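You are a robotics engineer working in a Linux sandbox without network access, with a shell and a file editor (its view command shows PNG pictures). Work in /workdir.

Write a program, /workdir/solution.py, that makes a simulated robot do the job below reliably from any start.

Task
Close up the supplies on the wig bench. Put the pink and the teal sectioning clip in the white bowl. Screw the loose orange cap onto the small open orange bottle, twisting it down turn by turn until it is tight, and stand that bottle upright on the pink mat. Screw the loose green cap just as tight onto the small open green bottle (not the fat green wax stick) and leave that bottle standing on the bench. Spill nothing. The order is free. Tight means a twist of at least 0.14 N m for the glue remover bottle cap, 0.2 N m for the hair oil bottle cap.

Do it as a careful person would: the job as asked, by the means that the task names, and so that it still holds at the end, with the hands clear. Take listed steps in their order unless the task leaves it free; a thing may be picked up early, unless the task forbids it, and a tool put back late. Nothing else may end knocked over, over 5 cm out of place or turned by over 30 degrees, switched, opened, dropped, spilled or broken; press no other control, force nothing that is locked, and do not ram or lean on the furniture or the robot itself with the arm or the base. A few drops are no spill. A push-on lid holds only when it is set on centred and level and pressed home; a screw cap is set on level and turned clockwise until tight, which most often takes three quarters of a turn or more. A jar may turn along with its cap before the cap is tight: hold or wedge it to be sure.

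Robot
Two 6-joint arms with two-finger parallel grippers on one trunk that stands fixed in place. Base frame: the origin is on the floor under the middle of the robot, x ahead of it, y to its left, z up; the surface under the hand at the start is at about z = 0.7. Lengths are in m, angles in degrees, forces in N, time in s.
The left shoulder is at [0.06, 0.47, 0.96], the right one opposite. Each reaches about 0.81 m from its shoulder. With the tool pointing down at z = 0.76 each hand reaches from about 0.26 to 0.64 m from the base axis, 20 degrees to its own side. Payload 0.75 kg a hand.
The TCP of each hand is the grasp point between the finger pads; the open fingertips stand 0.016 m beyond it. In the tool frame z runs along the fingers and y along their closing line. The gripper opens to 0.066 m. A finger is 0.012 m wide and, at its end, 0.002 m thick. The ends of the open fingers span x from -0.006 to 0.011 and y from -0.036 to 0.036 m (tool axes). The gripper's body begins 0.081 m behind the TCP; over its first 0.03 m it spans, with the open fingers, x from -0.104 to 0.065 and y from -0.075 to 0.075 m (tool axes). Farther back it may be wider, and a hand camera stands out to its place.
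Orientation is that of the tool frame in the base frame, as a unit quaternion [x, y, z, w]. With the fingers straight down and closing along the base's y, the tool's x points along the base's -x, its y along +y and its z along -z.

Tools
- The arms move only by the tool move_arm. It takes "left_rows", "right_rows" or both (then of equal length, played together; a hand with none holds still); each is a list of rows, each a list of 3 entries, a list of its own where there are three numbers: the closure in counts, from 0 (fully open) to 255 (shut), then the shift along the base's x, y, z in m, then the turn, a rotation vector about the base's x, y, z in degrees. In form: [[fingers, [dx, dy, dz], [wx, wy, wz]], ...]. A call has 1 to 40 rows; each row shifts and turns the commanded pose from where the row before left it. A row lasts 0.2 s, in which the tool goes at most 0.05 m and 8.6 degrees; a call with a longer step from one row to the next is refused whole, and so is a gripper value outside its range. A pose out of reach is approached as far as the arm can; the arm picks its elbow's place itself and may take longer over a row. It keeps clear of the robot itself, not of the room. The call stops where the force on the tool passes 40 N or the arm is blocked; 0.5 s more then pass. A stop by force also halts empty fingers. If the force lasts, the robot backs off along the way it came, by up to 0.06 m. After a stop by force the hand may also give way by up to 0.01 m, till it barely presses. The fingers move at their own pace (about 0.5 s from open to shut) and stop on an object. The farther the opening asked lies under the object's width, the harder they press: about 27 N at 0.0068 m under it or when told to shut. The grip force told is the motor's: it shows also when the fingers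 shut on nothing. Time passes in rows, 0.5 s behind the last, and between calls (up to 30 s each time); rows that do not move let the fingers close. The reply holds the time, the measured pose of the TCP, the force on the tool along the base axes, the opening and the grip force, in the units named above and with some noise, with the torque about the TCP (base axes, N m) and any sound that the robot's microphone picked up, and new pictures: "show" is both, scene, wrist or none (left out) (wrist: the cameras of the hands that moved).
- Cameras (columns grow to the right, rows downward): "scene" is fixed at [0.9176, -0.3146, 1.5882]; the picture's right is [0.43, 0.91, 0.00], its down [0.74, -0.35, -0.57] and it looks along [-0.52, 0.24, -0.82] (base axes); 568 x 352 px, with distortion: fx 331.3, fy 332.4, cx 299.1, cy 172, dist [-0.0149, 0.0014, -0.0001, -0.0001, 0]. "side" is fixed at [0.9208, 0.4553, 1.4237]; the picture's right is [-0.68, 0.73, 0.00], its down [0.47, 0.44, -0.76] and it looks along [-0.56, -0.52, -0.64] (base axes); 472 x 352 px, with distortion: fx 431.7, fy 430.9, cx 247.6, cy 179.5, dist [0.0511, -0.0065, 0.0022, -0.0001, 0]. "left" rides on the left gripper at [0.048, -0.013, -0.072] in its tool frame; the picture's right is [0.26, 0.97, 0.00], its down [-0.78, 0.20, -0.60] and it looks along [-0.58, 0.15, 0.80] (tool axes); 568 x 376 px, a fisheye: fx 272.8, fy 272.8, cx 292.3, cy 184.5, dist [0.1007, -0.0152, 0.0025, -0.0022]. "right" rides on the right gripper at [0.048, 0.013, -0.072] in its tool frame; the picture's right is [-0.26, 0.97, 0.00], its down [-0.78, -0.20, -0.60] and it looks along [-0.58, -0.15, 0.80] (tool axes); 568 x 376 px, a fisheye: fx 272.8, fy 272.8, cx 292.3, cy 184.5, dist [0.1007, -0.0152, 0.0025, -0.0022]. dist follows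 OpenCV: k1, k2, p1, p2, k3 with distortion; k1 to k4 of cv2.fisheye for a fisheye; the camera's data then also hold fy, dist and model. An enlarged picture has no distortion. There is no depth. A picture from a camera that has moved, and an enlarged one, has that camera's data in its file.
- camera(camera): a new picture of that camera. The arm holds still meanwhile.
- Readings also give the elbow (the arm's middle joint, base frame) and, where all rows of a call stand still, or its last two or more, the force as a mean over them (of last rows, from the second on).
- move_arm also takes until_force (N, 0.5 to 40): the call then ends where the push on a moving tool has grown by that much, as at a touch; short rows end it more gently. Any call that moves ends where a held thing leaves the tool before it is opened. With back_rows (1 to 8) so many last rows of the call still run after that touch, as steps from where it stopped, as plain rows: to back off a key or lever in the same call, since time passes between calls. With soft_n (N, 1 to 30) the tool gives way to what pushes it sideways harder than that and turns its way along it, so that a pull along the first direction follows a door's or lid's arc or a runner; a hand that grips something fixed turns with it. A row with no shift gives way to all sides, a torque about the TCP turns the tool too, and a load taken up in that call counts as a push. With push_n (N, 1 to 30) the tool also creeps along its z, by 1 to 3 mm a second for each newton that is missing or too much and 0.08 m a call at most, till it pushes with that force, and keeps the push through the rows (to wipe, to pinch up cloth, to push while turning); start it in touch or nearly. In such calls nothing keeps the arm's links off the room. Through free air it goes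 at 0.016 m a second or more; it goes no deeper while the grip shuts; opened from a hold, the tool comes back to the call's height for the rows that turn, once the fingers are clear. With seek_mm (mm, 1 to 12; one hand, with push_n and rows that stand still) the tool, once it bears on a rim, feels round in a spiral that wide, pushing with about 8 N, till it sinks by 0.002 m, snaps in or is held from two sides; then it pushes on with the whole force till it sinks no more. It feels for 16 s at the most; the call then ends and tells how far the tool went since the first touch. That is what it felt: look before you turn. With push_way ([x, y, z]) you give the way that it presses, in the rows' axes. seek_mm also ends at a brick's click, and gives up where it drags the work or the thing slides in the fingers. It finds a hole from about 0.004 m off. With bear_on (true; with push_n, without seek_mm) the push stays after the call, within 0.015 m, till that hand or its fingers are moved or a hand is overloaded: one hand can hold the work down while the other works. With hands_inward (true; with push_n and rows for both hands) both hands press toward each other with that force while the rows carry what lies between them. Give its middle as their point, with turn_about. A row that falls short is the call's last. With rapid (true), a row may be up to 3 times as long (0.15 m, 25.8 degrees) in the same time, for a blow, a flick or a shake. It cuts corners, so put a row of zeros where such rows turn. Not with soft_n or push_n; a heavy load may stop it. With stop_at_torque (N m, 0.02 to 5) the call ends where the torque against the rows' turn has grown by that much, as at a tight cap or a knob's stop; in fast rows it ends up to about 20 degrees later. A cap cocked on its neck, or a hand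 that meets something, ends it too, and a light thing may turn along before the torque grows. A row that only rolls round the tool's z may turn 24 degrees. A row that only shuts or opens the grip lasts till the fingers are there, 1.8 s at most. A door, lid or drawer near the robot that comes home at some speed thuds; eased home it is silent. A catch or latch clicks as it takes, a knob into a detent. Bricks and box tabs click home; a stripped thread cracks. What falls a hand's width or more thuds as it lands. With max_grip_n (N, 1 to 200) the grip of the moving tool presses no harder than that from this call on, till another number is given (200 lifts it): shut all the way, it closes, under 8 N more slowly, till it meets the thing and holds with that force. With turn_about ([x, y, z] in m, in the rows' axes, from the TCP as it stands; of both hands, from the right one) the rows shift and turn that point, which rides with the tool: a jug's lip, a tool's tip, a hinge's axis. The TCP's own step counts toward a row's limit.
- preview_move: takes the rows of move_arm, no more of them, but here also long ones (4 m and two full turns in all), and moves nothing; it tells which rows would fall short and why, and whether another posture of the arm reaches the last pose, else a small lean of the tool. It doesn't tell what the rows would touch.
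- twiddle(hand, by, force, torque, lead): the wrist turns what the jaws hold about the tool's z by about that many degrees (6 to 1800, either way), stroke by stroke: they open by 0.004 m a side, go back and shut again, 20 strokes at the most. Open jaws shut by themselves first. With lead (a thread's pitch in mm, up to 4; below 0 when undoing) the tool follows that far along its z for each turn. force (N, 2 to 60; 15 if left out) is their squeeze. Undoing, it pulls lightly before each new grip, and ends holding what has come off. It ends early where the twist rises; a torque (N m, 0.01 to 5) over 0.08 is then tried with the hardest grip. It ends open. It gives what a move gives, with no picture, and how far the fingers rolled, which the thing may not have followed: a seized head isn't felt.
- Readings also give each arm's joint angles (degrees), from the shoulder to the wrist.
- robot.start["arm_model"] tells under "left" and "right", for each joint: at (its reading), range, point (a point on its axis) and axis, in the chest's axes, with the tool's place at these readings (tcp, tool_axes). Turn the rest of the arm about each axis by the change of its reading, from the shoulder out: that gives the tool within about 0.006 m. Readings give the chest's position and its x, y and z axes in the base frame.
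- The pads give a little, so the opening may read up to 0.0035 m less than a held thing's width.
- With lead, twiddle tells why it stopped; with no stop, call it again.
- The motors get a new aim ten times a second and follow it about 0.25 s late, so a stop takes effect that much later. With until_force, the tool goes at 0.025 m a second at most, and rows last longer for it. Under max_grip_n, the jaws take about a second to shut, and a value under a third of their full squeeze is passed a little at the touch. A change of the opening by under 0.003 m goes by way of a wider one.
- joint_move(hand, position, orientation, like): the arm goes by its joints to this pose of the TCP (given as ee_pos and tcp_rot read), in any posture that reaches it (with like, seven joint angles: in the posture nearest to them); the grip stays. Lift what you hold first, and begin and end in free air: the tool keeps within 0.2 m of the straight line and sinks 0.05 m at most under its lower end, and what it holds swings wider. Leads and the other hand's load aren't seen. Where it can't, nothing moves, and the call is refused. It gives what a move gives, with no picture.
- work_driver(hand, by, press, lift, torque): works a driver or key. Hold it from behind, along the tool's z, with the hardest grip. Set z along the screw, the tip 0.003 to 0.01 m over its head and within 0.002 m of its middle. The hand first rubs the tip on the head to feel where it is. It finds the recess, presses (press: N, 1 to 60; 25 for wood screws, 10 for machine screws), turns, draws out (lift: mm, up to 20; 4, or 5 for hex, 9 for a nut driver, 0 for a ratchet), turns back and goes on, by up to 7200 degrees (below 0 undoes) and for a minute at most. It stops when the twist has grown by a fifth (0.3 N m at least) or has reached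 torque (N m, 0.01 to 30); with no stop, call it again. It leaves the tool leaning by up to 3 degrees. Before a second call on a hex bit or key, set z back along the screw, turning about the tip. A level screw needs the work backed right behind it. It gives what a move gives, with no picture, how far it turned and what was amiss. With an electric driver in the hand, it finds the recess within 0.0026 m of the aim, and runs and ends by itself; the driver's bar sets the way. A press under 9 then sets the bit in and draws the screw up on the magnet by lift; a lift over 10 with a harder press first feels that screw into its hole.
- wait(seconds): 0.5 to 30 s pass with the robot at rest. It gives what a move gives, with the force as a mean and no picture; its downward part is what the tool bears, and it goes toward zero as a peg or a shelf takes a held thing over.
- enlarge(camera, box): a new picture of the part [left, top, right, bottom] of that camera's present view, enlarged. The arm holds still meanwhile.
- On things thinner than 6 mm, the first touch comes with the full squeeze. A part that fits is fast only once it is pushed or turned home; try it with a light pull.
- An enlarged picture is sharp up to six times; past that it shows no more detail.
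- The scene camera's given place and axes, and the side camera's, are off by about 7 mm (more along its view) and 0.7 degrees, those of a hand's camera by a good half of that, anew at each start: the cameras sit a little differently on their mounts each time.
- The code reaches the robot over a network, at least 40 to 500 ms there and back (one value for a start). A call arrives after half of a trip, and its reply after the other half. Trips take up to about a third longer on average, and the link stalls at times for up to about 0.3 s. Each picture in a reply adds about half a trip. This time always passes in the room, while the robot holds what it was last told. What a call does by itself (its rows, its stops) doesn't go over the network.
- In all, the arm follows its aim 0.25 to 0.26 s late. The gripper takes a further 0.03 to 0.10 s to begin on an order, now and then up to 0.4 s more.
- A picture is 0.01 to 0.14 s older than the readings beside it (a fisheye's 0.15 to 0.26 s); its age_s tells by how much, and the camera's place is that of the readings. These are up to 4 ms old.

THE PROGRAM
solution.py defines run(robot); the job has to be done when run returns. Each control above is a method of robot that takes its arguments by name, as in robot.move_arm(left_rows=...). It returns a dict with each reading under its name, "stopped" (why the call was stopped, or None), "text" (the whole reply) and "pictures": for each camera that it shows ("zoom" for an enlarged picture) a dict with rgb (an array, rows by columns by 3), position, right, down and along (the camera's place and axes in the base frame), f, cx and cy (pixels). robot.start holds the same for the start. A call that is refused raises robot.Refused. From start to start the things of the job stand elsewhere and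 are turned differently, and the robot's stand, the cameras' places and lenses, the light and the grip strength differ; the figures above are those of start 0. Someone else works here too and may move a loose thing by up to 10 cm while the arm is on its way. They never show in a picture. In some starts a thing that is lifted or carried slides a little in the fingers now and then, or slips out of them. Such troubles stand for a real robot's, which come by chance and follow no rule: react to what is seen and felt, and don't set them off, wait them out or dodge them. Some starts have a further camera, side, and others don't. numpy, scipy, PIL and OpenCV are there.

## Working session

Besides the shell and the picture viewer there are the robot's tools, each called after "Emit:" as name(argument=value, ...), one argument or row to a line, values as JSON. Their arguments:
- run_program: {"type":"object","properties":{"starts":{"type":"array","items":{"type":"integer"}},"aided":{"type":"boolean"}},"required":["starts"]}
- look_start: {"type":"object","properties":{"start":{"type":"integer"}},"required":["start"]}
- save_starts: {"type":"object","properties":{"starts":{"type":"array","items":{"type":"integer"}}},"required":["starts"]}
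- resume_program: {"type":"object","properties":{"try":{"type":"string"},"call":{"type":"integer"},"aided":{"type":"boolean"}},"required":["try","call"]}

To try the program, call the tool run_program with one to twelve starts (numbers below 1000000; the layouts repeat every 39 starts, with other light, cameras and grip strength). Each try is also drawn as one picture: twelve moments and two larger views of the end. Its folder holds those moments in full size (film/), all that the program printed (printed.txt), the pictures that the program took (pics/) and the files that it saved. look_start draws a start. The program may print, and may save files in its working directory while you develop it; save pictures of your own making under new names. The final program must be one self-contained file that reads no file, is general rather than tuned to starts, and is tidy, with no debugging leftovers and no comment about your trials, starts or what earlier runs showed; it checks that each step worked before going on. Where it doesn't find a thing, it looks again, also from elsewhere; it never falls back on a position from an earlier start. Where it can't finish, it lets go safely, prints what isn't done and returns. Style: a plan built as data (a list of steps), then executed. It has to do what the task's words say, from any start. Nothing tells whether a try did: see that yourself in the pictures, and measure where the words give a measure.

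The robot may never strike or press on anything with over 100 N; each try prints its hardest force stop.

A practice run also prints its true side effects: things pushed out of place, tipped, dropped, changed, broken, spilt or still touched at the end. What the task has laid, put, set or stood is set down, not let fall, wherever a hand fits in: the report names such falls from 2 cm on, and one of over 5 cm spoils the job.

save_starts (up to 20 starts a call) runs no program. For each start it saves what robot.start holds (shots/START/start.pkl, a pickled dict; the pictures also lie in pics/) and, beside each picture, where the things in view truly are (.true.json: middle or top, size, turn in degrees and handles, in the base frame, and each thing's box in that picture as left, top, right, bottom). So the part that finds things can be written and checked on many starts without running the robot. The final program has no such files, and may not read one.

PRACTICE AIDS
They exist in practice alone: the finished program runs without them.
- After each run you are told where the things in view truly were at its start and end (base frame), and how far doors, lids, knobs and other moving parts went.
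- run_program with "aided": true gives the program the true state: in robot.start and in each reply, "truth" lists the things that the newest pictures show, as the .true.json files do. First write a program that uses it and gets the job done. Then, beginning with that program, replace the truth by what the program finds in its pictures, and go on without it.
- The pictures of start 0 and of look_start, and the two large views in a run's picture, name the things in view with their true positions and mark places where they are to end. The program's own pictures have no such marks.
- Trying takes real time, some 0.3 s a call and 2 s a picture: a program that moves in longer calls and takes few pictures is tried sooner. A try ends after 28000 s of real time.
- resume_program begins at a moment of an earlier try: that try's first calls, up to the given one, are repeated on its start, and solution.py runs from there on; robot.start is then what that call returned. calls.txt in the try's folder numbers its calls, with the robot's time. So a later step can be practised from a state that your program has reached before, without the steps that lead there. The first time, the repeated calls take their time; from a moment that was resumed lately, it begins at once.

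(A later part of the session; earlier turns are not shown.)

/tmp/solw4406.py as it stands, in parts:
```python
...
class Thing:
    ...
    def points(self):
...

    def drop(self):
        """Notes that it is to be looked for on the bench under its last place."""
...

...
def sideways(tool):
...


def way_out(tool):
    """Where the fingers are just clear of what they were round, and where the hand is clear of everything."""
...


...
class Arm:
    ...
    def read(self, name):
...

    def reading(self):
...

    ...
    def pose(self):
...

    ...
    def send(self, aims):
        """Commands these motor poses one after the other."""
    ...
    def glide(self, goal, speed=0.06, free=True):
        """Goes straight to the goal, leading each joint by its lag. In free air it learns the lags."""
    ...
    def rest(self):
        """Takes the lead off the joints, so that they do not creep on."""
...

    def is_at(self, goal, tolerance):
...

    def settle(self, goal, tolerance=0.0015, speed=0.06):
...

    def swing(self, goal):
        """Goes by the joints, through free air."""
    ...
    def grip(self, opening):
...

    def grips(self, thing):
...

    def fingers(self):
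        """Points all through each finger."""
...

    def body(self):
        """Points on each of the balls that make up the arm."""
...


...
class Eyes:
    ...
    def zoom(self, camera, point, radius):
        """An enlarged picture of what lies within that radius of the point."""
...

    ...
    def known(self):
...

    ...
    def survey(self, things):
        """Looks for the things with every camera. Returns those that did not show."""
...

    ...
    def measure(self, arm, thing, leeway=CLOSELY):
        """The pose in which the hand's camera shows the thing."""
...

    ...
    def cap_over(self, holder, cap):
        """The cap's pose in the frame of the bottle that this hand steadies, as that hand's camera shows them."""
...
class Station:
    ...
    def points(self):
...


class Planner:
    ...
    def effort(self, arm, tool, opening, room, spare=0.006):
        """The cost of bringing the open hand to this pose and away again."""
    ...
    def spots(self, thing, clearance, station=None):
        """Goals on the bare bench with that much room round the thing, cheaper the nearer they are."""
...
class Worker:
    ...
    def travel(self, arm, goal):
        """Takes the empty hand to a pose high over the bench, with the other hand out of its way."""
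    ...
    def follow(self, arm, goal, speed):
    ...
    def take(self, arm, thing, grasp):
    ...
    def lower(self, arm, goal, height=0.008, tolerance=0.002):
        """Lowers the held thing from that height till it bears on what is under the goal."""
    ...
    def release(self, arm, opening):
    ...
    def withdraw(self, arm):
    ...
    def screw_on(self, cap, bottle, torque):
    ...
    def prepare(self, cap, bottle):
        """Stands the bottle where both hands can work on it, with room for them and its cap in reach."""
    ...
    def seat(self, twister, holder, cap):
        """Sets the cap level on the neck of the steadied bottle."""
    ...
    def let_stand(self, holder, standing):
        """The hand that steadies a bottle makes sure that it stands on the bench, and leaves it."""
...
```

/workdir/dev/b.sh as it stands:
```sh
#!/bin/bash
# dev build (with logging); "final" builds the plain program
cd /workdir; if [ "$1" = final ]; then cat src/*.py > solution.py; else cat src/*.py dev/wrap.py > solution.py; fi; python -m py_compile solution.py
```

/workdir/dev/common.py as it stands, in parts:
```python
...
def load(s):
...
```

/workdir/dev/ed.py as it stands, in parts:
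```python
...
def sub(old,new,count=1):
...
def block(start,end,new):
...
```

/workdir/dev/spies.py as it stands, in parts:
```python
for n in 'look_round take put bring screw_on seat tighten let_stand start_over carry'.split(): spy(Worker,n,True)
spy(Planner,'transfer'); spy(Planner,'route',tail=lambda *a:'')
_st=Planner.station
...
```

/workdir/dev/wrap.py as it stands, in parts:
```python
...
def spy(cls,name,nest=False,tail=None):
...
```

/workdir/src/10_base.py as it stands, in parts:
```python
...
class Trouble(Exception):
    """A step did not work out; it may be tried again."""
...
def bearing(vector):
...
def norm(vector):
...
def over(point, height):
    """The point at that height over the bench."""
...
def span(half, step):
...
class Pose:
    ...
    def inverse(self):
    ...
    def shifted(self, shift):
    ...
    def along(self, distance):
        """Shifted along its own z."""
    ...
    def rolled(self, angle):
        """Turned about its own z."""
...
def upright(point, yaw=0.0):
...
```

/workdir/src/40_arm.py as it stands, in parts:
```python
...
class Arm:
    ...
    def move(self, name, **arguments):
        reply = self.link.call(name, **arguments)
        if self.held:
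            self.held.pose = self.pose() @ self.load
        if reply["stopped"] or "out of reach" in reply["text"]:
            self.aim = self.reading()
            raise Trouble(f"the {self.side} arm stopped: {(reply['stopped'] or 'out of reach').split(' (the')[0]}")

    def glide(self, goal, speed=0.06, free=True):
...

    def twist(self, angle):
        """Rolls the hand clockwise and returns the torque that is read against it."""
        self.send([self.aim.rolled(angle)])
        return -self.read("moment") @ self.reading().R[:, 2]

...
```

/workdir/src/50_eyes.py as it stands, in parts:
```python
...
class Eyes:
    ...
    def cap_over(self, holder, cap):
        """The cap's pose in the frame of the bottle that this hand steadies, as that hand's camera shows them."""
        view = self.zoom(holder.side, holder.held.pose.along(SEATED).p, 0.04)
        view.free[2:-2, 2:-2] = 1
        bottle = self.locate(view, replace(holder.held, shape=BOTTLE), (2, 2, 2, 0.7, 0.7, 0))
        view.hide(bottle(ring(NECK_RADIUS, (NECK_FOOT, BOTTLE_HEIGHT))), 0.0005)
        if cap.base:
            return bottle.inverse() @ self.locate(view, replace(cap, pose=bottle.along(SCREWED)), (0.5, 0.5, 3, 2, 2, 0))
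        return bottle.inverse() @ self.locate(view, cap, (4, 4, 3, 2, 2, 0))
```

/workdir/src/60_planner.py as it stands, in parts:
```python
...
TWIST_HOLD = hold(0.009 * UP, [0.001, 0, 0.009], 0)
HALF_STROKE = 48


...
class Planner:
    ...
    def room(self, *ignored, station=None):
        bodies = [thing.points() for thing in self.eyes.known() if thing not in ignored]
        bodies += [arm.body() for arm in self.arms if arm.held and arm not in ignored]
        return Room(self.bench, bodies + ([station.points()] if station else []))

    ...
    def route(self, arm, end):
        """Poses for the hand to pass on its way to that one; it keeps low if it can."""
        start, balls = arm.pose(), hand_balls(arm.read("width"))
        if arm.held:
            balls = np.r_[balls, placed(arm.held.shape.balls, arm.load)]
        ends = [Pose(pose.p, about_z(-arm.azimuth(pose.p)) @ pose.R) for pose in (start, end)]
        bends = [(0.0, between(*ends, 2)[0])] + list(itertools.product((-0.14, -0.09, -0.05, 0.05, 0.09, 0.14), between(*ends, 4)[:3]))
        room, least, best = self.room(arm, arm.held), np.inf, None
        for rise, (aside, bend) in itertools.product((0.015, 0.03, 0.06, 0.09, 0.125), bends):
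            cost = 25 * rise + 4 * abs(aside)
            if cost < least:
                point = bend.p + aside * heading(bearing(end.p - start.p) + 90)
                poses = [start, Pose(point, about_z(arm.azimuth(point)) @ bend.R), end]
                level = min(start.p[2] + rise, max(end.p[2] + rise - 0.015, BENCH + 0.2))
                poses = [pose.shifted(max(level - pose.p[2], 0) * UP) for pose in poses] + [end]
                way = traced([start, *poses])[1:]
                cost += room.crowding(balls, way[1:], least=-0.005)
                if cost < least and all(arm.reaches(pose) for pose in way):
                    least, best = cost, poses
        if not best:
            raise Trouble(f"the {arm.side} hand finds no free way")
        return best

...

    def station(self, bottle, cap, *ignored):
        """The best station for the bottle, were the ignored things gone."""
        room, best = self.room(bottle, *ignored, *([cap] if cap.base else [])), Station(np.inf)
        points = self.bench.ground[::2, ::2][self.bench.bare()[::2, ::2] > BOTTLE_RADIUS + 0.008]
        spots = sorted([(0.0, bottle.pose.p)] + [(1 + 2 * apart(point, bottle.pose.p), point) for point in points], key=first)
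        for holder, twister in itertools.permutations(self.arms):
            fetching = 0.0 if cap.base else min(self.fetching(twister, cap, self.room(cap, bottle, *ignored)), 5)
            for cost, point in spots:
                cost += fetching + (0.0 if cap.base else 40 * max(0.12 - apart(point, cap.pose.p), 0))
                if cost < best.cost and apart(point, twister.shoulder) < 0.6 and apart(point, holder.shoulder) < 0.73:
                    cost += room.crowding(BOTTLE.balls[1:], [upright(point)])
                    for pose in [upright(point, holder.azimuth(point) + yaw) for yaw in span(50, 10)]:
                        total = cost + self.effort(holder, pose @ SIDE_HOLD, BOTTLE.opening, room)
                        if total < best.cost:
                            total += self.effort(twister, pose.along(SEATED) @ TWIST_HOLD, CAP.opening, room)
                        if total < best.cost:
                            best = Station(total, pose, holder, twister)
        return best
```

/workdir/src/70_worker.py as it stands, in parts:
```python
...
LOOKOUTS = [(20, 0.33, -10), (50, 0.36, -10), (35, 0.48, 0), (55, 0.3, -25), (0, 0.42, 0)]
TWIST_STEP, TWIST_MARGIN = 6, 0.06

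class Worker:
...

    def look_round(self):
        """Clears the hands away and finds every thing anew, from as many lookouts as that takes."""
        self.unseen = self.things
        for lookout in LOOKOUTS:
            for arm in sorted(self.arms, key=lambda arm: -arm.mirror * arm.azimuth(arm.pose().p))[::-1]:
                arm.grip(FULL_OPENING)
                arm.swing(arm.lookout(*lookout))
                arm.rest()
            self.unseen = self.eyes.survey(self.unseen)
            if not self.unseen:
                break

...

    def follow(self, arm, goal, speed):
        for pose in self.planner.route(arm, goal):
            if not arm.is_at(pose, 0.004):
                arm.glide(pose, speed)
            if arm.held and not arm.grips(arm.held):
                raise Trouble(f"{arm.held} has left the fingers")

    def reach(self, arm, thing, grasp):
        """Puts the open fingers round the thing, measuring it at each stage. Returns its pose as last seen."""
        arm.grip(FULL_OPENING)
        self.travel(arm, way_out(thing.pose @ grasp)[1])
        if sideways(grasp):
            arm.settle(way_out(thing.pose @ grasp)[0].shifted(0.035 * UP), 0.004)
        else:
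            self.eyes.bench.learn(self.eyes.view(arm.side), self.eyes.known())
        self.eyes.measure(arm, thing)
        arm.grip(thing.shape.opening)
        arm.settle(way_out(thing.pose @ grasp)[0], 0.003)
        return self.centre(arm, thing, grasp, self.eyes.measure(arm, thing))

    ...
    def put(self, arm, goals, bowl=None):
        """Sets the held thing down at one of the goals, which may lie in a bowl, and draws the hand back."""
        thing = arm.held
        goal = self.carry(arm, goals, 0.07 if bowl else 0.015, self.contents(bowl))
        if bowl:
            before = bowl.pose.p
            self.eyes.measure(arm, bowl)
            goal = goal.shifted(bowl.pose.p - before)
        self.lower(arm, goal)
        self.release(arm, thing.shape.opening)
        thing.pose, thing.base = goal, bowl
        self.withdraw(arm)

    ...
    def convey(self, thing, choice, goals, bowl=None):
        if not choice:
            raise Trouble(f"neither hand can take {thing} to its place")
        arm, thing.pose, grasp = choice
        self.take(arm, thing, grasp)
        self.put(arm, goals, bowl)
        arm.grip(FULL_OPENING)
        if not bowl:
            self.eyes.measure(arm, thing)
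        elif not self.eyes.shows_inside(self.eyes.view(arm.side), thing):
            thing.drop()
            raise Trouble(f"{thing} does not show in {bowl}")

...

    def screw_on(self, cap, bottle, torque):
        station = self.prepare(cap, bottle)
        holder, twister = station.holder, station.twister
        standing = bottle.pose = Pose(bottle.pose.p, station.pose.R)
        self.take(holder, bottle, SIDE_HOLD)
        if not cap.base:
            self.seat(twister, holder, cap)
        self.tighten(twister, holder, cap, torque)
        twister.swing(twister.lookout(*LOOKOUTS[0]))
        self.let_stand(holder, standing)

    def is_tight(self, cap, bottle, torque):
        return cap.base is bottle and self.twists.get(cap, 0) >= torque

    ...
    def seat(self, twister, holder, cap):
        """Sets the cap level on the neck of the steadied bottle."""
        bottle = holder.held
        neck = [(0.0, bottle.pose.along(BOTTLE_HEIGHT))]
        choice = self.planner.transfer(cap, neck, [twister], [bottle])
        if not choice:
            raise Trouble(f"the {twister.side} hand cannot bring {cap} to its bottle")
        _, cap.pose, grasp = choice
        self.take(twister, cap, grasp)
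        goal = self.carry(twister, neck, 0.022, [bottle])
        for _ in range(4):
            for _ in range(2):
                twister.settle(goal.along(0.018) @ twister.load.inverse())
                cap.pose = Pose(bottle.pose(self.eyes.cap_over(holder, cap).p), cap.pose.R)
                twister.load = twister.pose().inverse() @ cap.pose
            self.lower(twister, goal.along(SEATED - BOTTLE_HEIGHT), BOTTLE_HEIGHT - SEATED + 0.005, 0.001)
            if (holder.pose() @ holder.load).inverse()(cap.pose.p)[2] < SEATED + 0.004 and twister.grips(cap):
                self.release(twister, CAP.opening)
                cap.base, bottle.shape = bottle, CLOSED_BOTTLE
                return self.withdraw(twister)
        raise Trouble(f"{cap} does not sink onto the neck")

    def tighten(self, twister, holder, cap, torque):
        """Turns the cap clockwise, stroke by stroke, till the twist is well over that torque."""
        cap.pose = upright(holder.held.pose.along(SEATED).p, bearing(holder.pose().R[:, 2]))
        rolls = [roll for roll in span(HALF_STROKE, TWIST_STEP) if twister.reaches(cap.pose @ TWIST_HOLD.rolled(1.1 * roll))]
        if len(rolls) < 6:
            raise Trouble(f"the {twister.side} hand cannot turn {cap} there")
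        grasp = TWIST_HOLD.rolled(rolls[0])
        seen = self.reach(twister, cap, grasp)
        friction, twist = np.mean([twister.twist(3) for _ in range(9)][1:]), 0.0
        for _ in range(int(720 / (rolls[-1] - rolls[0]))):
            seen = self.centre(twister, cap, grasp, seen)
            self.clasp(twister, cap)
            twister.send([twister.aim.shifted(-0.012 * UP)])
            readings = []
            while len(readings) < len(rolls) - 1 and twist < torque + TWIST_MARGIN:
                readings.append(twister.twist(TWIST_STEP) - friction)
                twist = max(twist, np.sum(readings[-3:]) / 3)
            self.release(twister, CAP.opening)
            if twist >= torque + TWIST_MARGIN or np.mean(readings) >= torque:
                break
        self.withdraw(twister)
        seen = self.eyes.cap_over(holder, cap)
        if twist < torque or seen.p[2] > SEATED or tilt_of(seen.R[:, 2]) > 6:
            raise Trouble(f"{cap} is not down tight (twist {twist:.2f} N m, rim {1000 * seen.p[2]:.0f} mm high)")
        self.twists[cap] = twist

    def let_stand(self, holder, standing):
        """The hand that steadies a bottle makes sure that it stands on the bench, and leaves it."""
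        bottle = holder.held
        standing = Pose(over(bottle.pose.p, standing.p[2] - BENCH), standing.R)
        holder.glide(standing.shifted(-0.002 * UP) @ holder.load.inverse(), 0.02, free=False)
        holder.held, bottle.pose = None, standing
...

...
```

```bash
cd /workdir && python - <<'E'
import pickle,re
o=pickle.load(open('runs/019_start1/prev.pkl','rb'))
from collections import OrderedDict
G=OrderedDict()
for y,z,l,dy,yaw,t in o:
    m=re.search(r'short: row (\d+).*?\(row \d+: ([^;(]*)',t)
    s='-' if not m else '%.2f%s'%(.37-.01*int(m[1]),'B' if 'body' in m[2] else 'j' if 'joint' in m[2] else m[2][:8])
    G.setdefault((y,z),[]).append('l%d/%d:%s'%(l,dy,s))
for k,v in G.items(): print(k,*v)
E
```

```text
(0.1, 0.72) l0/0:0.36j l30/0:0.26B l0/90:0.36j l0/-70:0.36j l30/-70:0.36j
(0.1, 0.76) l0/0:0.36j l30/0:0.26B l0/90:0.36j l0/-70:0.36j l30/-70:0.36j l80/0:0.36j l80/-30:0.36B
(0.1, 0.86) l0/0:0.36the arm  l30/0:- l0/90:0.36the arm  l0/-70:0.36the arm  l30/-70:- l80/0:0.36the arm  l80/-30:0.26B
(0.0, 0.72) l0/0:0.24B l30/0:0.26B l0/90:0.27B l0/-70:0.24B l30/-70:0.27B
(0.0, 0.76) l0/0:0.24B l30/0:0.26B l0/90:0.22B l0/-70:0.20B l30/-70:0.27B l80/0:0.36the arm  l80/-30:0.36B
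(0.0, 0.86) l0/0:- l30/0:- l0/90:- l0/-70:- l30/-70:- l80/0:0.36the arm  l80/-30:0.26B
(-0.1, 0.72) l0/0:0.24B l30/0:0.26B l0/90:0.27B l0/-70:0.23B l30/-70:0.28B
(-0.1, 0.76) l0/0:0.24B l30/0:0.26B l0/90:0.22B l0/-70:0.21B l30/-70:0.27B l80/0:0.36j l80/-30:0.36B
(-0.1, 0.86) l0/0:- l30/0:- l0/90:- l0/-70:- l30/-70:- l80/0:0.36the arm  l80/-30:0.26B
(-0.2, 0.72) l0/0:0.24B l30/0:0.36the arm  l0/90:0.26B l0/-70:0.23B l30/-70:0.28B
(-0.2, 0.76) l0/0:0.23B l30/0:0.26B l0/90:0.23B l0/-70:0.22B l30/-70:0.26B l80/0:0.36j l80/-30:0.36j
(-0.2, 0.86) l0/0:- l30/0:- l0/90:- l0/-70:- l30/-70:- l80/0:0.36the arm  l80/-30:0.36j
(-0.3, 0.72) l0/0:0.23B l30/0:0.36the arm  l0/90:0.25B l0/-70:0.23B l30/-70:0.27B
(-0.3, 0.76) l0/0:0.23B l30/0:0.36the arm  l0/90:0.23B l0/-70:0.23B l30/-70:0.26B l80/0:0.36j l80/-30:0.36j
(-0.3, 0.86) l0/0:- l30/0:- l0/90:- l0/-70:- l30/-70:- l80/0:0.36j l80/-30:0.36j
(-0.45, 0.72) l0/0:0.24B l30/0:0.36the arm  l0/90:0.25B l0/-70:0.25B l30/-70:0.27j
(-0.45, 0.76) l0/0:0.23B l30/0:0.36the arm  l0/90:0.24B l0/-70:0.24B l30/-70:0.26B l80/0:0.36j l80/-30:0.36j
(-0.45, 0.86) l0/0:0.17B l30/0:0.24B l0/90:0.21B l0/-70:0.21B l30/-70:0.22B l80/0:0.36j l80/-30:0.36j
```

View /workdir/start0/pics/000_side.png

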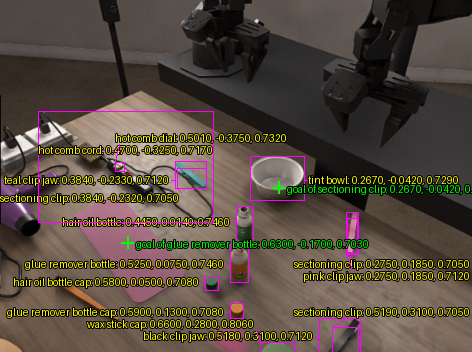

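```bash
cd /workdir && python - <<'E'
import sys; sys.path.insert(0,'dev')
from ed import *
# arm
sub('''        if reply["stopped"] or "out of reach" in reply["text"]:
            self.aim = self.reading()
            raise Trouble(f"the {self.side} arm stopped: {(reply['stopped'] or 'out of reach').split(' (the')[0]}")
''','''        if reply["stopped"]:
            self.aim = self.reading()
            raise Trouble(f"the {self.side} arm stopped: {reply['stopped']}")
''')
# planner
sub('''        bodies = [thing.points() for thing in self.eyes.known() if thing not in ignored]
        bodies += [arm.body() for arm in self.arms if arm.held and arm not in ignored]
''','''        loose = [thing for thing in self.eyes.known() if not (thing.shape is CAP and thing.base)]
        bodies = [thing.points() for thing in loose if thing not in ignored]
        bodies += [arm.body() for arm in self.arms if arm.held and arm not in ignored]
''')
sub('''        for rise, (aside, bend) in itertools.product((0.015, 0.03, 0.06, 0.09, 0.125), bends):
''','''        lowest = min(start.p[2] + 0.015, BENCH + 0.2) if arm.held else min(start.p[2], end.p[2])
        for rise, (aside, bend) in itertools.product((0, 0.015, 0.045, 0.075, 0.11), bends):
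''')
sub('''                level = min(start.p[2] + rise, max(end.p[2] + rise - 0.015, BENCH + 0.2))
                poses = [pose.shifted(max(level - pose.p[2], 0) * UP) for pose in poses] + [end]
''','''                poses = [pose.shifted(max(lowest + rise - pose.p[2], 0) * UP) for pose in poses] + [end]
''')
sub('''HALF_STROKE = 48
''','''TWIST_STEP = 6
''')
sub('''    def station(self, bottle, cap, *ignored):''','''    def stroke(self, twister, cap):
        """The rolls of the hand, about the seated cap, that make up one stroke."""
        room, rolls = self.room(twister, cap.base), span(96, TWIST_STEP)
        costs = [self.effort(twister, cap.pose @ TWIST_HOLD.rolled(roll), CAP.opening, room, 0) for roll in rolls]
        for count in (19, 13, 8):
            totals = [sum(costs[index:index + count]) for index in range(len(rolls) - count + 1)]
            if min(totals) < np.inf:
                return rolls[np.argmin(totals):][:count]
        raise Trouble(f"the {twister.side} hand cannot turn {cap} there")

    def station(self, bottle, cap, *ignored):''')
# worker
sub('TWIST_STEP, TWIST_MARGIN = 6, 0.06','TWIST_MARGIN = 0.07')
block('    def look_round(self):','    def follow(','''    def other(self, arm):
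        return self.arms[1 - self.arms.index(arm)]

    def look_round(self):
        """Finds every thing anew, from as many lookouts as that takes."""
        unseen = self.things
        for lookout in LOOKOUTS:
            for arm in self.arms:
                self.park(arm, lookout)
            unseen = self.unseen = self.eyes.survey(unseen)
            if not unseen:
                break

    def fly(self, arm, goal):
        """Takes the empty hand to a pose high over the bench."""
        other = self.other(arm)
        arm.grip(FULL_OPENING)
        if other.held or norm(other.pose().p - arm.pose().p) < 0.2:
            self.follow(arm, goal, 0.15)
        else:
            arm.swing(goal)
        arm.rest()

    def park(self, arm, lookout=LOOKOUTS[0]):
        if not arm.held and not arm.is_at(arm.lookout(*lookout), 0.03):
            self.fly(arm, arm.lookout(*lookout))

''')
sub('''        arm.grip(FULL_OPENING)
        self.travel(arm, way_out(thing.pose @ grasp)[1])
''','''        self.park(self.other(arm))
        self.fly(arm, way_out(thing.pose @ grasp)[1])
''')
sub('''        self.eyes.measure(arm, thing)
        arm.grip(thing.shape.opening)
''','''        self.eyes.measure(arm, thing, ROUGHLY)
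        arm.grip(thing.shape.opening)
''')
sub('''            self.eyes.measure(arm, bowl)
''','''            self.eyes.measure(arm, bowl, ROUGHLY)
''')
sub('''        if not bowl:
            self.eyes.measure(arm, thing)
''','''        if not bowl:
            self.eyes.measure(arm, thing, ROUGHLY)
''')
sub('''                arm.glide(pose, speed)
            arm.rest()
''','''                arm.glide(pose, speed, free=False)
            arm.rest()
''')
block('    def screw_on(self','    def is_tight','''    def screw_on(self, cap, bottle, torque):
        station = self.prepare(cap, bottle)
        holder, twister = station.holder, station.twister
        bottle.pose = Pose(bottle.pose.p, station.pose.R)
        self.take(holder, bottle, SIDE_HOLD)
        holder.press(0.008)
        if not cap.base:
            self.seat(twister, holder, cap)
        self.tighten(twister, holder, cap, torque)
        self.clear_hands()

''')
block('        for _ in range(4):\n            for _ in range(2):\n                twister.settle','        grasp = TWIST_HOLD.rolled(rolls[0])','''        for _ in range(4):
            for _ in range(3):
                twister.settle(Pose(bottle.pose.along(BOTTLE_HEIGHT + 0.016).p, goal.R) @ twister.load.inverse())
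                seen = self.eyes.cap_over(holder, cap)
                twister.load = twister.pose().inverse() @ Pose(bottle.pose(seen.p), cap.pose.R)
                if norm(seen.p[:2]) < 0.002:
                    break
            self.lower(twister, Pose(bottle.pose.along(SEATED).p, goal.R), BOTTLE_HEIGHT - SEATED + 0.004, 0.001)
            if twister.grips(cap) and self.eyes.cap_over(holder, cap).p[2] < SEATED + 0.004:
                self.release(twister, CAP.opening)
                cap.base, bottle.shape = bottle, CLOSED_BOTTLE
                return self.withdraw(twister)
        raise Trouble(f"{cap} does not sink onto the neck")

    def tighten(self, twister, holder, cap, torque):
        """Turns the cap clockwise, stroke by stroke, till the twist is well over that torque."""
        cap.pose = upright(holder.held.pose.along(SEATED).p, bearing(holder.pose().R[:, 2]))
        rolls = self.planner.stroke(twister, cap)
''')
sub('''            twister.send([twister.aim.shifted(-0.012 * UP)])
''','''            twister.press(0.012)
''')
sub('''    def twist(self, angle):''','''    def press(self, depth):
        """Bears down on what is under the hand, by aiming that far below it."""
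        self.send([self.aim.shifted(-depth * UP)])

    def twist(self, angle):''')
sub('seen.p[2] > SEATED or tilt_of','seen.p[2] > SEATED + 0.001 or tilt_of')
block('    def let_stand(self',None,'''    def let_stand(self, arm):
        """Makes sure that the held thing stands on what is right under it, and opens the fingers."""
        thing = arm.held
        standing = upright(over(thing.pose.p, 0), bearing(thing.pose.R[:, 0]))
        arm.glide(standing.shifted(-0.002 * UP) @ arm.load.inverse(), 0.02, free=False)
        arm.held, thing.pose = None, standing
        arm.grip(thing.shape.opening)

    def let_go(self, arm):
        """Sets down whatever the hand still holds, and draws it back."""
        thing = arm.held
        if thing and not arm.grips(thing):
            arm.held = None
            thing.drop()
        elif thing and (sideways(arm.pose()) or thing.pose.p[2] < BENCH + 0.008):
            self.let_stand(arm)
        elif thing:
            self.put(arm, self.planner.spots(thing, 0.02))
        arm.grip(max(arm.opening, min(arm.read("width") + 0.02, FULL_OPENING)))
        self.withdraw(arm)

    def clear_hands(self):
        """Lets go with both hands and parks them, one that steadies a bottle last."""
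        for arm in sorted(self.arms, key=lambda arm: sideways(arm.pose())):
            self.let_go(arm)
            self.park(arm)

    def start_over(self):
        for _ in range(3):
            try:
                self.clear_hands()
                return self.look_round()
            except Trouble as trouble:
                print(f"While letting go: {trouble}.")


''')
sub('''        view = self.zoom(holder.side, holder.held.pose.along(SEATED).p, 0.04)
''','''        holder.held.pose = holder.pose() @ holder.load
        view = self.zoom(holder.side, holder.held.pose.along(SEATED).p, 0.04)
''')
sub("spy(Planner,'transfer');","spy(Planner,'transfer'); spy(Planner,'stroke',tail=lambda *a:'');")
E
dev/b.sh
```

```text
(no output)
```

Emit:
run_program(
  starts=[12,0,1],
  aided=true,
)

```text
start 12: the program ran to its end; ended at 1729 s after 1235 calls; force stops 0; side effects: none; picture: runs/020_start12/film.png
truly, at the start (base frame, m): sectioning clip middle [0.296, 0.287, 0.705], turned -129.0 degrees; tint bowl middle [0.257, -0.01, 0.729], turned -1.0 degrees; sectioning clip middle [0.32, -0.101, 0.705], turned -4.0 degrees; glue remover bottle middle [0.444, 0.161, 0.746], turned 169.0 degrees; heat mat top [0.63, -0.12, 0.703], turned 82.0 degrees; hair oil bottle middle [0.447, -0.011, 0.746], turned 126.0 degrees; teal clip jaw middle [0.319, -0.101, 0.712], turned to -0.0 degrees (shut 0.0, open 28.0); pink clip jaw middle [0.297, 0.288, 0.712], turned to -0.0 degrees (shut 0.0, open 28.0); wax stick cap middle [0.66, 0.33, 0.806], turned -78.0 degrees; black clip jaw middle [0.519, 0.359, 0.712], turned to -0.0 degrees (shut 0.0, open 28.0); sectioning clip middle [0.519, 0.359, 0.705], turned -1.0 degrees; glue remover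 bottle cap middle [0.59, 0.18, 0.708], turned -90.0 degrees; green hair wax stick middle [0.66, 0.33, 0.758], turned -78.0 degrees; hot comb cord middle [0.443, -0.248, 0.72]; hair oil bottle cap middle [0.58, 0.1, 0.708], turned -90.0 degrees; green wax stick twist base middle [0.66, 0.33, 0.706], turned to -0.0 degrees (shut 0.0, open 540.0)
truly, at the end (base frame, m): sectioning clip middle [0.29, -0.015, 0.733], turned 132.0 degrees; tint bowl middle [0.28, -0.015, 0.729], turned 9.0 degrees; sectioning clip middle [0.264, -0.015, 0.735], turned -55.0 degrees; glue remover bottle middle [0.619, -0.162, 0.749], turned 134.0 degrees; heat mat top [0.63, -0.12, 0.703], turned 82.0 degrees; hair oil bottle middle [0.45, 0.041, 0.746], turned 128.0 degrees; hot comb dial middle [0.5, -0.325, 0.732], turned to 0.0 degrees (shut 0.0, open 240.0); hot comb cord middle [0.443, -0.248, 0.718]; electric hot comb middle [0.507, -0.343, 0.716], turned -90.0 degrees; black clip jaw middle [0.519, 0.359, 0.712], turned to -0.0 degrees (shut 0.0, open 28.0); sectioning clip middle [0.519, 0.359, 0.705], turned -1.0 degrees; wax stick cap middle [0.66, 0.33, 0.806], turned -78.0 degrees; tint brush middle [0.483, 0.575, 0.703], turned -87.0 degrees; green hair wax stick middle [0.66, 0.33, 0.758], turned -78.0 degrees; hair oil bottle cap middle [0.395, 0.104, 0.708], turned -122.0 degrees; hot comb plug middle [0.55, -0.6, 0.742], turned -90.0 degrees
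truly, parts that move: teal clip jaw turns from 0 (shut) to 28 (open) degrees: -0 at the start, -0 to 5.7 on the way, -0 at the end; pink clip jaw turns from 0 (shut) to 28 (open) degrees: -0 at the start, -0 to -0 on the way, -0 at the end; black clip jaw turns from 0 (shut) to 28 (open) degrees: -0 at the start, -0 to -0 on the way, -0 at the end; green wax stick twist base turns from 0 (shut) to 540 (open) degrees: -0 at the start, -0 to -0 on the way, -0 at the end; hot comb dial turns from 0 (shut) to 240 (open) degrees: 0 at the start, 0 to 0 on the way, 0 at the end; dryer switch slides from 0 (shut) to 12 (open) mm: 0 at the start, 0 to 0 on the way, 0 at the end; tweezers arm turns from 0 (shut) to 6 (open) degrees: -0 at the start, -0 to -0 on the way, -0 at the end
Trying to screw the orange cap tight: the orange cap does not show where it should be.
Trying to screw the orange cap tight: the orange cap does not show where it should be.
Trying to screw the orange cap tight: the orange cap does not show where it should be.
Trying to screw the orange cap tight: the orange cap does not show where it should be.
Trying to screw the orange cap tight: the orange cap does not show where it should be.
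Trying to screw the orange cap tight: the orange cap does not show where it should be.
Trying to screw the green cap tight: the green cap does not show where it should be.
Trying to screw the green cap tight: the green cap does not show where it should be.
Trying to screw the green cap tight: the green cap does not sink onto the neck.
Trying to screw the green cap tight: the green cap does not show where it should be.
Trying to screw the green cap tight: the green cap does not show where it should be.
Trying to screw the green cap tight: the green cap does not show where it should be.
Done: put the pink clip in the bowl.
Done: put the teal clip in the bowl.
NOT DONE: screw the orange cap tight.
Done: stand the orange bottle on the mat.
NOT DONE: screw the green cap tight.

start 0: the program ran to its end; ended at 1331 s after 1029 calls; force stops 1, the hardest at 40 N; side effects: none; picture: runs/020_start0/film.png
truly, at the start (base frame, m): sectioning clip middle [0.275, 0.185, 0.705], turned 26.0 degrees; tint bowl middle [0.267, -0.042, 0.729], turned -1.0 degrees; sectioning clip middle [0.384, -0.232, 0.705], turned 88.0 degrees; glue remover bottle middle [0.525, 0.075, 0.746], turned 12.0 degrees; heat mat top [0.63, -0.17, 0.703], turned 82.0 degrees; hair oil bottle middle [0.445, 0.014, 0.746], turned 90.0 degrees; pink clip jaw middle [0.275, 0.185, 0.712], turned to -0.0 degrees (shut 0.0, open 28.0); teal clip jaw middle [0.384, -0.233, 0.712], turned to -0.0 degrees (shut 0.0, open 28.0); black clip jaw middle [0.518, 0.31, 0.712], turned to -0.0 degrees (shut 0.0, open 28.0); sectioning clip middle [0.519, 0.31, 0.705], turned -1.0 degrees; wax stick cap middle [0.66, 0.28, 0.806], turned -78.0 degrees; hot comb cord middle [0.47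, -0.325, 0.717]; glue remover bottle cap middle [0.59, 0.13, 0.708], turned -90.0 degrees; green hair wax stick middle [0.66, 0.28, 0.758], turned -78.0 degrees; hair oil bottle cap middle [0.58, 0.05, 0.708], turned -90.0 degrees; hot comb dial middle [0.501, -0.375, 0.732], turned to 0.0 degrees (shut 0.0, open 240.0)
truly, at the end (base frame, m): sectioning clip middle [0.257, -0.022, 0.735], turned -1.0 degrees; tint bowl middle [0.267, -0.04, 0.729], turned -2.0 degrees; sectioning clip middle [0.263, -0.049, 0.734], turned 15.0 degrees; glue remover bottle middle [0.627, -0.216, 0.749], turned -54.0 degrees; heat mat top [0.63, -0.17, 0.703], turned 82.0 degrees; hair oil bottle middle [0.465, 0.041, 0.746], turned 82.0 degrees; hot comb dial middle [0.501, -0.375, 0.732], turned to 0.0 degrees (shut 0.0, open 240.0); hot comb cord middle [0.468, -0.325, 0.717]; electric hot comb middle [0.507, -0.393, 0.716], turned -90.0 degrees; black clip jaw middle [0.518, 0.31, 0.712], turned to -0.0 degrees (shut 0.0, open 28.0); sectioning clip middle [0.519, 0.31, 0.705], turned -1.0 degrees; wax stick cap middle [0.66, 0.28, 0.806], turned -78.0 degrees; tint brush middle [0.483, 0.525, 0.703], turned -87.0 degrees; glue remover bottle cap middle [0.627, -0.216, 0.791], turned -80.0 degrees; green hair wax stick middle [0.66, 0.28, 0.758], turned -78.0 degrees; hair oil bottle cap middle [0.465, 0.041, 0.789], turned 12.0 degrees
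truly, parts that move: pink clip jaw turns from 0 (shut) to 28 (open) degrees: -0 at the start, -0 to -0 on the way, -0 at the end; teal clip jaw turns from 0 (shut) to 28 (open) degrees: -0 at the start, -0 to -0 on the way, -0 at the end; black clip jaw turns from 0 (shut) to 28 (open) degrees: -0 at the start, -0 to -0 on the way, -0 at the end; hot comb dial turns from 0 (shut) to 240 (open) degrees: 0 at the start, 0 to 0 on the way, 0 at the end; dryer switch slides from 0 (shut) to 12 (open) mm: 0 at the start, 0 to 0 on the way, 0 at the end; green wax stick twist base turns from 0 (shut) to 540 (open) degrees: -0 at the start, -0 to -0 on the way, -0 at the end; tweezers arm turns from 0 (shut) to 6 (open) degrees: -0 at the start, -0 to -0 on the way, -0 at the end
Trying to put the pink clip in the bowl: the left arm stopped: stopped in row 2 (left hand): the force on the tool passed its limit at 40 N (the readings are from after the stop); the commanded pose is now the measured one.
Trying to screw the orange cap tight: the left hand cannot turn the orange cap there.
While letting go: joint_move was refused: it found no way there; nothing moved.
Trying to screw the orange cap tight: the orange cap does not show where it should be.
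Trying to screw the green cap tight: the green bottle does not show where it should be.
Trying to screw the green cap tight: the green cap does not sink onto the neck.
Done: put the pink clip in the bowl.
Done: put the teal clip in the bowl.
Done: screw the orange cap tight.
Done: stand the orange bottle on the mat.
Done: screw the green cap tight.
Twist measured on the orange cap: 0.23 N m.
Twist measured on the green cap: 0.31 N m.

start 1: the program ran to its end; ended at 1651 s after 1389 calls; force stops 1, the hardest at 40 N; side effects: clip teal was dropped, not set down; sectioning clip was let fall 9 cm into its place; picture: runs/020_start1/film.png
truly, at the start (base frame, m): sectioning clip middle [0.306, 0.273, 0.705], turned 123.0 degrees; tint bowl middle [0.256, -0.091, 0.729], turned -90.0 degrees; sectioning clip middle [0.299, -0.214, 0.705], turned 14.0 degrees; glue remover bottle middle [0.488, 0.221, 0.746], turned -58.0 degrees; heat mat top [0.63, -0.12, 0.703], turned 82.0 degrees; hair oil bottle middle [0.513, 0.068, 0.746], turned -57.0 degrees; pink clip jaw middle [0.306, 0.273, 0.712], turned to -0.0 degrees (shut 0.0, open 28.0); teal clip jaw middle [0.299, -0.214, 0.712], turned to -0.0 degrees (shut 0.0, open 28.0); black clip jaw middle [0.518, 0.36, 0.712], turned to -0.0 degrees (shut 0.0, open 28.0); sectioning clip middle [0.519, 0.36, 0.705], turned -1.0 degrees; wax stick cap middle [0.66, 0.33, 0.806], turned -78.0 degrees; hot comb cord middle [0.437, -0.262, 0.721]; glue remover bottle cap middle [0.59, 0.18, 0.708], turned -90.0 degrees; hair oil bottle cap middle [0.58, 0.1, 0.708], turned -90.0 degrees; green hair wax stick middle [0.66, 0.33, 0.758], turned -78.0 degrees
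truly, at the end (base frame, m): sectioning clip middle [0.233, -0.091, 0.733], turned 128.0 degrees; tint bowl middle [0.222, -0.091, 0.729], turned -71.0 degrees; sectioning clip middle [0.209, -0.075, 0.736], turned 75.0 degrees; glue remover bottle middle [0.624, -0.171, 0.749], turned -102.0 degrees; heat mat top [0.63, -0.12, 0.703], turned 82.0 degrees; hair oil bottle middle [0.372, 0.005, 0.746], turned -70.0 degrees; pink clip jaw middle [0.231, -0.09, 0.739], turned to -0.0 degrees (shut 0.0, open 28.0); teal clip jaw middle [0.209, -0.079, 0.741], turned to -0.0 degrees (shut 0.0, open 28.0); hair oil bottle cap middle [0.431, -0.09, 0.708], turned -99.0 degrees; hot comb cord middle [0.486, -0.248, 0.721]; hot comb dial middle [0.508, -0.325, 0.732], turned to 0.0 degrees (shut 0.0, open 240.0); electric hot comb middle [0.509, -0.345, 0.716], turned -106.0 degrees; glue remover bottle cap middle [0.624, -0.171, 0.791], turned -68.0 degrees; black clip jaw middle [0.518, 0.36, 0.712], turned to -0.0 degrees (shut 0.0, open 28.0); sectioning clip middle [0.519, 0.36, 0.705], turned -1.0 degrees
truly, parts that move: pink clip jaw turns from 0 (shut) to 28 (open) degrees: -0 at the start, -0 to 5.5 on the way, -0 at the end; teal clip jaw turns from 0 (shut) to 28 (open) degrees: -0 at the start, -0 to 0.6 on the way, -0 at the end; black clip jaw turns from 0 (shut) to 28 (open) degrees: -0 at the start, -0 to -0 on the way, -0 at the end; green wax stick twist base turns from 0 (shut) to 540 (open) degrees: -0 at the start, -0 to -0 on the way, -0 at the end; hot comb dial turns from 0 (shut) to 240 (open) degrees: 0 at the start, 0 to 0 on the way, 0 at the end; dryer switch slides from 0 (shut) to 12 (open) mm: 0 at the start, 0 to 0 on the way, 0 at the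 end; tweezers arm turns from 0 (shut) to 6 (open) degrees: -0 at the start, -0 to -0 on the way, -0 at the end
Trying to put the teal clip in the bowl: the white bowl does not show where it should be.
While letting go: the right arm stopped: stopped in row 3 (right hand): the force on the tool passed its limit at 40 N (the readings are from after the stop); the commanded pose is now the measured one.
Trying to put the teal clip in the bowl: the right hand met something.
Trying to put the teal clip in the bowl: the right hand met something.
Trying to put the teal clip in the bowl: the right hand met something.
While letting go: the right arm stopped: stopped in row 7 (right hand): the held thing left the tool; the commanded pose is now the measured one.
Trying to put the teal clip in the bowl: neither hand can take the teal clip to its place.
Trying to put the teal clip in the bowl: neither hand can take the teal clip to its place.
Trying to screw the green cap tight: the green cap does not show where it should be.
Trying to screw the green cap tight: the green cap does not sink onto the neck.
Trying to screw the green cap tight: the green cap does not show where it should be.
Trying to screw the green cap tight: the green cap does not show where it should be.
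Trying to screw the green cap tight: the green cap does not sink onto the neck.
Trying to screw the green cap tight: the green cap does not show where it should be.
Done: put the pink clip in the bowl.
NOT DONE: put the teal clip in the bowl.
Done: screw the orange cap tight.
Done: stand the orange bottle on the mat.
NOT DONE: screw the green cap tight.
Twist measured on the orange cap: 0.21 N m.
```

```bash
cd /workdir; grep -E "cap_over|XX|lower.*0.78|twists|stroke" runs/020_start12/trace.txt | cut -c1-170 | head -70
```

```text
201    cap_over right orange cap -> (0.0001 -0.0000 0.1068 y-120 t1) true [ 0.001 -0.     0.107] 
206    lower left (0.4525 0.0314 0.7823 y-48 t0) 0.0135 0.001 -> None at (0.4524 0.0303 0.7810 y-48 t0) F[ 5.4 -6.1  8.7] true [0.445, 0.034, 0.791] y-159.0 t0 
207    XX cap_over right orange cap the orange cap does not show where it should be
280    cap_over right orange cap -> (0.0022 -0.0007 0.1079 y-130 t2) true [ 0.004 -0.002  0.108] 
284    cap_over right orange cap -> (-0.0008 -0.0002 0.1095 y-130 t2) true [ 0.    -0.001  0.11 ] 
289    lower left (0.4538 0.0321 0.7821 y-48 t0) 0.0135 0.001 -> None at (0.4577 0.0300 0.7899 y-48 t1) F[-7.7  9.7 11.6] true [0.449, 0.035, 0.801] y-155.0 t1 
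290    XX cap_over right orange cap the orange cap does not show where it should be
362    cap_over right orange cap -> (-0.0005 -0.0015 0.1106 y-130 t1) true [ 0.001 -0.002  0.11 ] 
367    lower left (0.4554 0.0327 0.7817 y-48 t0) 0.0135 0.001 -> None at (0.4577 0.0310 0.7902 y-48 t1) F[ 3.6 -2.6 13.3] true [0.449, 0.035, 0.801] y-140.0 t1 
368    cap_over right orange cap -> (-0.0008 -0.0009 0.0927 y-130 t2) true [ 0.001 -0.001  0.093] 
375    cap_over right orange cap -> (-0.0002 0.0007 0.1068 y-130 t2) true [0.001 0.    0.107] 
380    lower left (0.4560 0.0324 0.7815 y-48 t0) 0.0135 0.001 -> None at (0.4561 0.0321 0.7821 y-48 t0) F[-8.4  8.1  1.8] true [0.447, 0.036, 0.793] y-153.0 t0 
381    XX cap_over right orange cap the orange cap does not show where it should be
455    cap_over right orange cap -> (0.0001 -0.0012 0.1085 y-130 t2) true [ 0.001 -0.001  0.109] 
461    lower left (0.4568 0.0331 0.7821 y-48 t0) 0.0135 0.001 -> None at (0.4565 0.0324 0.7809 y-48 t0) F[-10.9  11.5   4.3] true [0.448, 0.036, 0.792] y-151.0 t0 
462    XX cap_over right orange cap the orange cap does not show where it should be
538    cap_over right orange cap -> (0.0010 -0.0004 0.1077 y-130 t2) true [ 0.002 -0.001  0.108] 
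546    lower left (0.4564 0.0347 0.7820 y-48 t0) 0.0135 0.001 -> None at (0.4566 0.0336 0.7809 y-48 t0) F[ 8.6 -9.6  8.7] true [0.448, 0.037, 0.791] y-152.0 t1 
547    XX cap_over right orange cap the orange cap does not show where it should be
620    cap_over right orange cap -> (0.0022 -0.0009 0.1085 y-130 t2) true [ 0.004 -0.002  0.108] 
623    cap_over right orange cap -> (0.0010 0.0012 0.1088 y-130 t2) true [0.003 0.    0.109] 
631    lower left (0.4558 0.0354 0.7820 y-48 t0) 0.0135 0.001 -> None at (0.4554 0.0344 0.7810 y-48 t0) F[-12.9  13.7   3.4] true [0.448, 0.039, 0.792] y-151.0 t1 
632    XX cap_over right orange cap the orange cap does not show where it should be
764    cap_over right green cap -> (0.0022 0.0005 0.1096 y-131 t2) true [ 0.003 -0.     0.109] 
767    cap_over right green cap -> (-0.0008 -0.0004 0.1109 y-130 t1) true [ 0.    -0.001  0.11 ] 
771    lower left (0.4512 0.0314 0.7834 y-48 t0) 0.0135 0.001 -> None at (0.4519 0.0303 0.7826 y-48 t0) F[ 3.7 -5.   9.4] true [0.444, 0.033, 0.791] y-102.0 t1 
772    XX cap_over right green cap the green cap does not show where it should be
843    cap_over right green cap -> (0.0018 0.0001 0.1117 y-131 t2) true [0.002 0.    0.112] 
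848    lower left (0.4497 0.0295 0.7834 y-49 t0) 0.0135 0.001 -> None at (0.4492 0.0285 0.7827 y-49 t0) F[-14.9  16.3   3.9] true [0.442, 0.032, 0.792] y-132.0 t0 
849    XX cap_over right green cap the green cap does not show where it should be
920    cap_over right green cap -> (0.0013 0.0010 0.1097 y-131 t1) true [0.003 0.    0.109] 
925    lower left (0.4508 0.0331 0.7844 y-48 t0) 0.0135 0.001 -> None at (0.4529 0.0303 0.7922 y-48 t1) F[-1.4  3.7  9.3] true [0.445, 0.033, 0.801] y-126.0 t1 
926    cap_over right green cap -> (-0.0011 -0.0009 0.0925 y-130 t1) true [-0.    -0.002  0.092] 
930    cap_over right green cap -> (-0.0009 -0.0009 0.1106 y-130 t1) true [ 0.001 -0.002  0.11 ] 
935    lower left (0.4519 0.0320 0.7836 y-48 t0) 0.0135 0.001 -> None at (0.4551 0.0297 0.7923 y-48 t1) F[-15.8  18.3  11.5] true [0.447, 0.033, 0.801] y-126.0 t1 
936    cap_over right green cap -> (0.0009 -0.0008 0.0943 y-130 t1) true [-0.    -0.001  0.093] 
939    cap_over right green cap -> (-0.0034 -0.0045 0.1062 y-131 t1) true [-0.    -0.004  0.106] 
942    cap_over right green cap -> (0.0015 0.0008 0.1079 y-131 t1) true [ 0.004 -0.     0.108] 
948    lower left (0.4502 0.0336 0.7854 y-48 t0) 0.0135 0.001 -> None at (0.4522 0.0317 0.7919 y-49 t1) F[-7.5 10.2  9. ] true [0.445, 0.036, 0.801] y-126.0 t1 
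949    cap_over right green cap -> (-0.0005 -0.0005 0.0920 y-131 t1) true [ 0.003 -0.001  0.092] 
952    cap_over right green cap -> (0.0008 0.0006 0.1068 y-130 t1) true [0.003 0.    0.106] 
956    lower left (0.4511 0.0325 0.7834 y-48 t0) 0.0135 0.001 -> None at (0.4534 0.0303 0.7922 y-49 t1) F[-6.9  8.8 11.8] true [0.446, 0.034, 0.801] y-126.0 t2 
957    cap_over right green cap -> (-0.0011 -0.0007 0.0920 y-130 t1) true [ 0.002 -0.001  0.093] 
957    XX seat left right green cap the green cap does not sink onto the neck
1029    cap_over right green cap -> (0.0033 -0.0014 0.1102 y-130 t1) true [ 0.005 -0.002  0.109] 
1032    cap_over right green cap -> (0.0003 -0.0018 0.1102 y-130 t1) true [ 0.002 -0.003  0.109] 
1036    lower left (0.4545 0.0341 0.7829 y-48 t0) 0.0135 0.001 -> None at (0.4580 0.0315 0.7924 y-48 t1) F[-14.1  15.9   9.3] true [0.45, 0.035, 0.801] y-125.0 t2 
1037    XX cap_over right green cap the green cap does not show where it should be
1109    cap_over right green cap -> (0.0008 -0.0009 0.1116 y-129 t1) true [ 0.002 -0.002  0.112] 
1114    lower left (0.4566 0.0356 0.7839 y-48 t0) 0.0135 0.001 -> None at (0.4573 0.0346 0.7830 y-48 t0) F[-1.4  0.7  5.3] true [0.45, 0.038, 0.792] y-125.0 t1 
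1115    XX cap_over right green cap the green cap does not show where it should be
1190    cap_over right green cap -> (0.0002 -0.0003 0.1124 y-130 t1) true [ 0.002 -0.001  0.112] 
1198    lower left (0.4573 0.0372 0.7834 y-48 t0) 0.0135 0.001 -> None at (0.4567 0.0366 0.7829 y-48 t0) F[-1.8  0.8  5.8] true [0.45, 0.04, 0.792] y-151.0 t1 
1199    XX cap_over right green cap the green cap does not show where it should be
```

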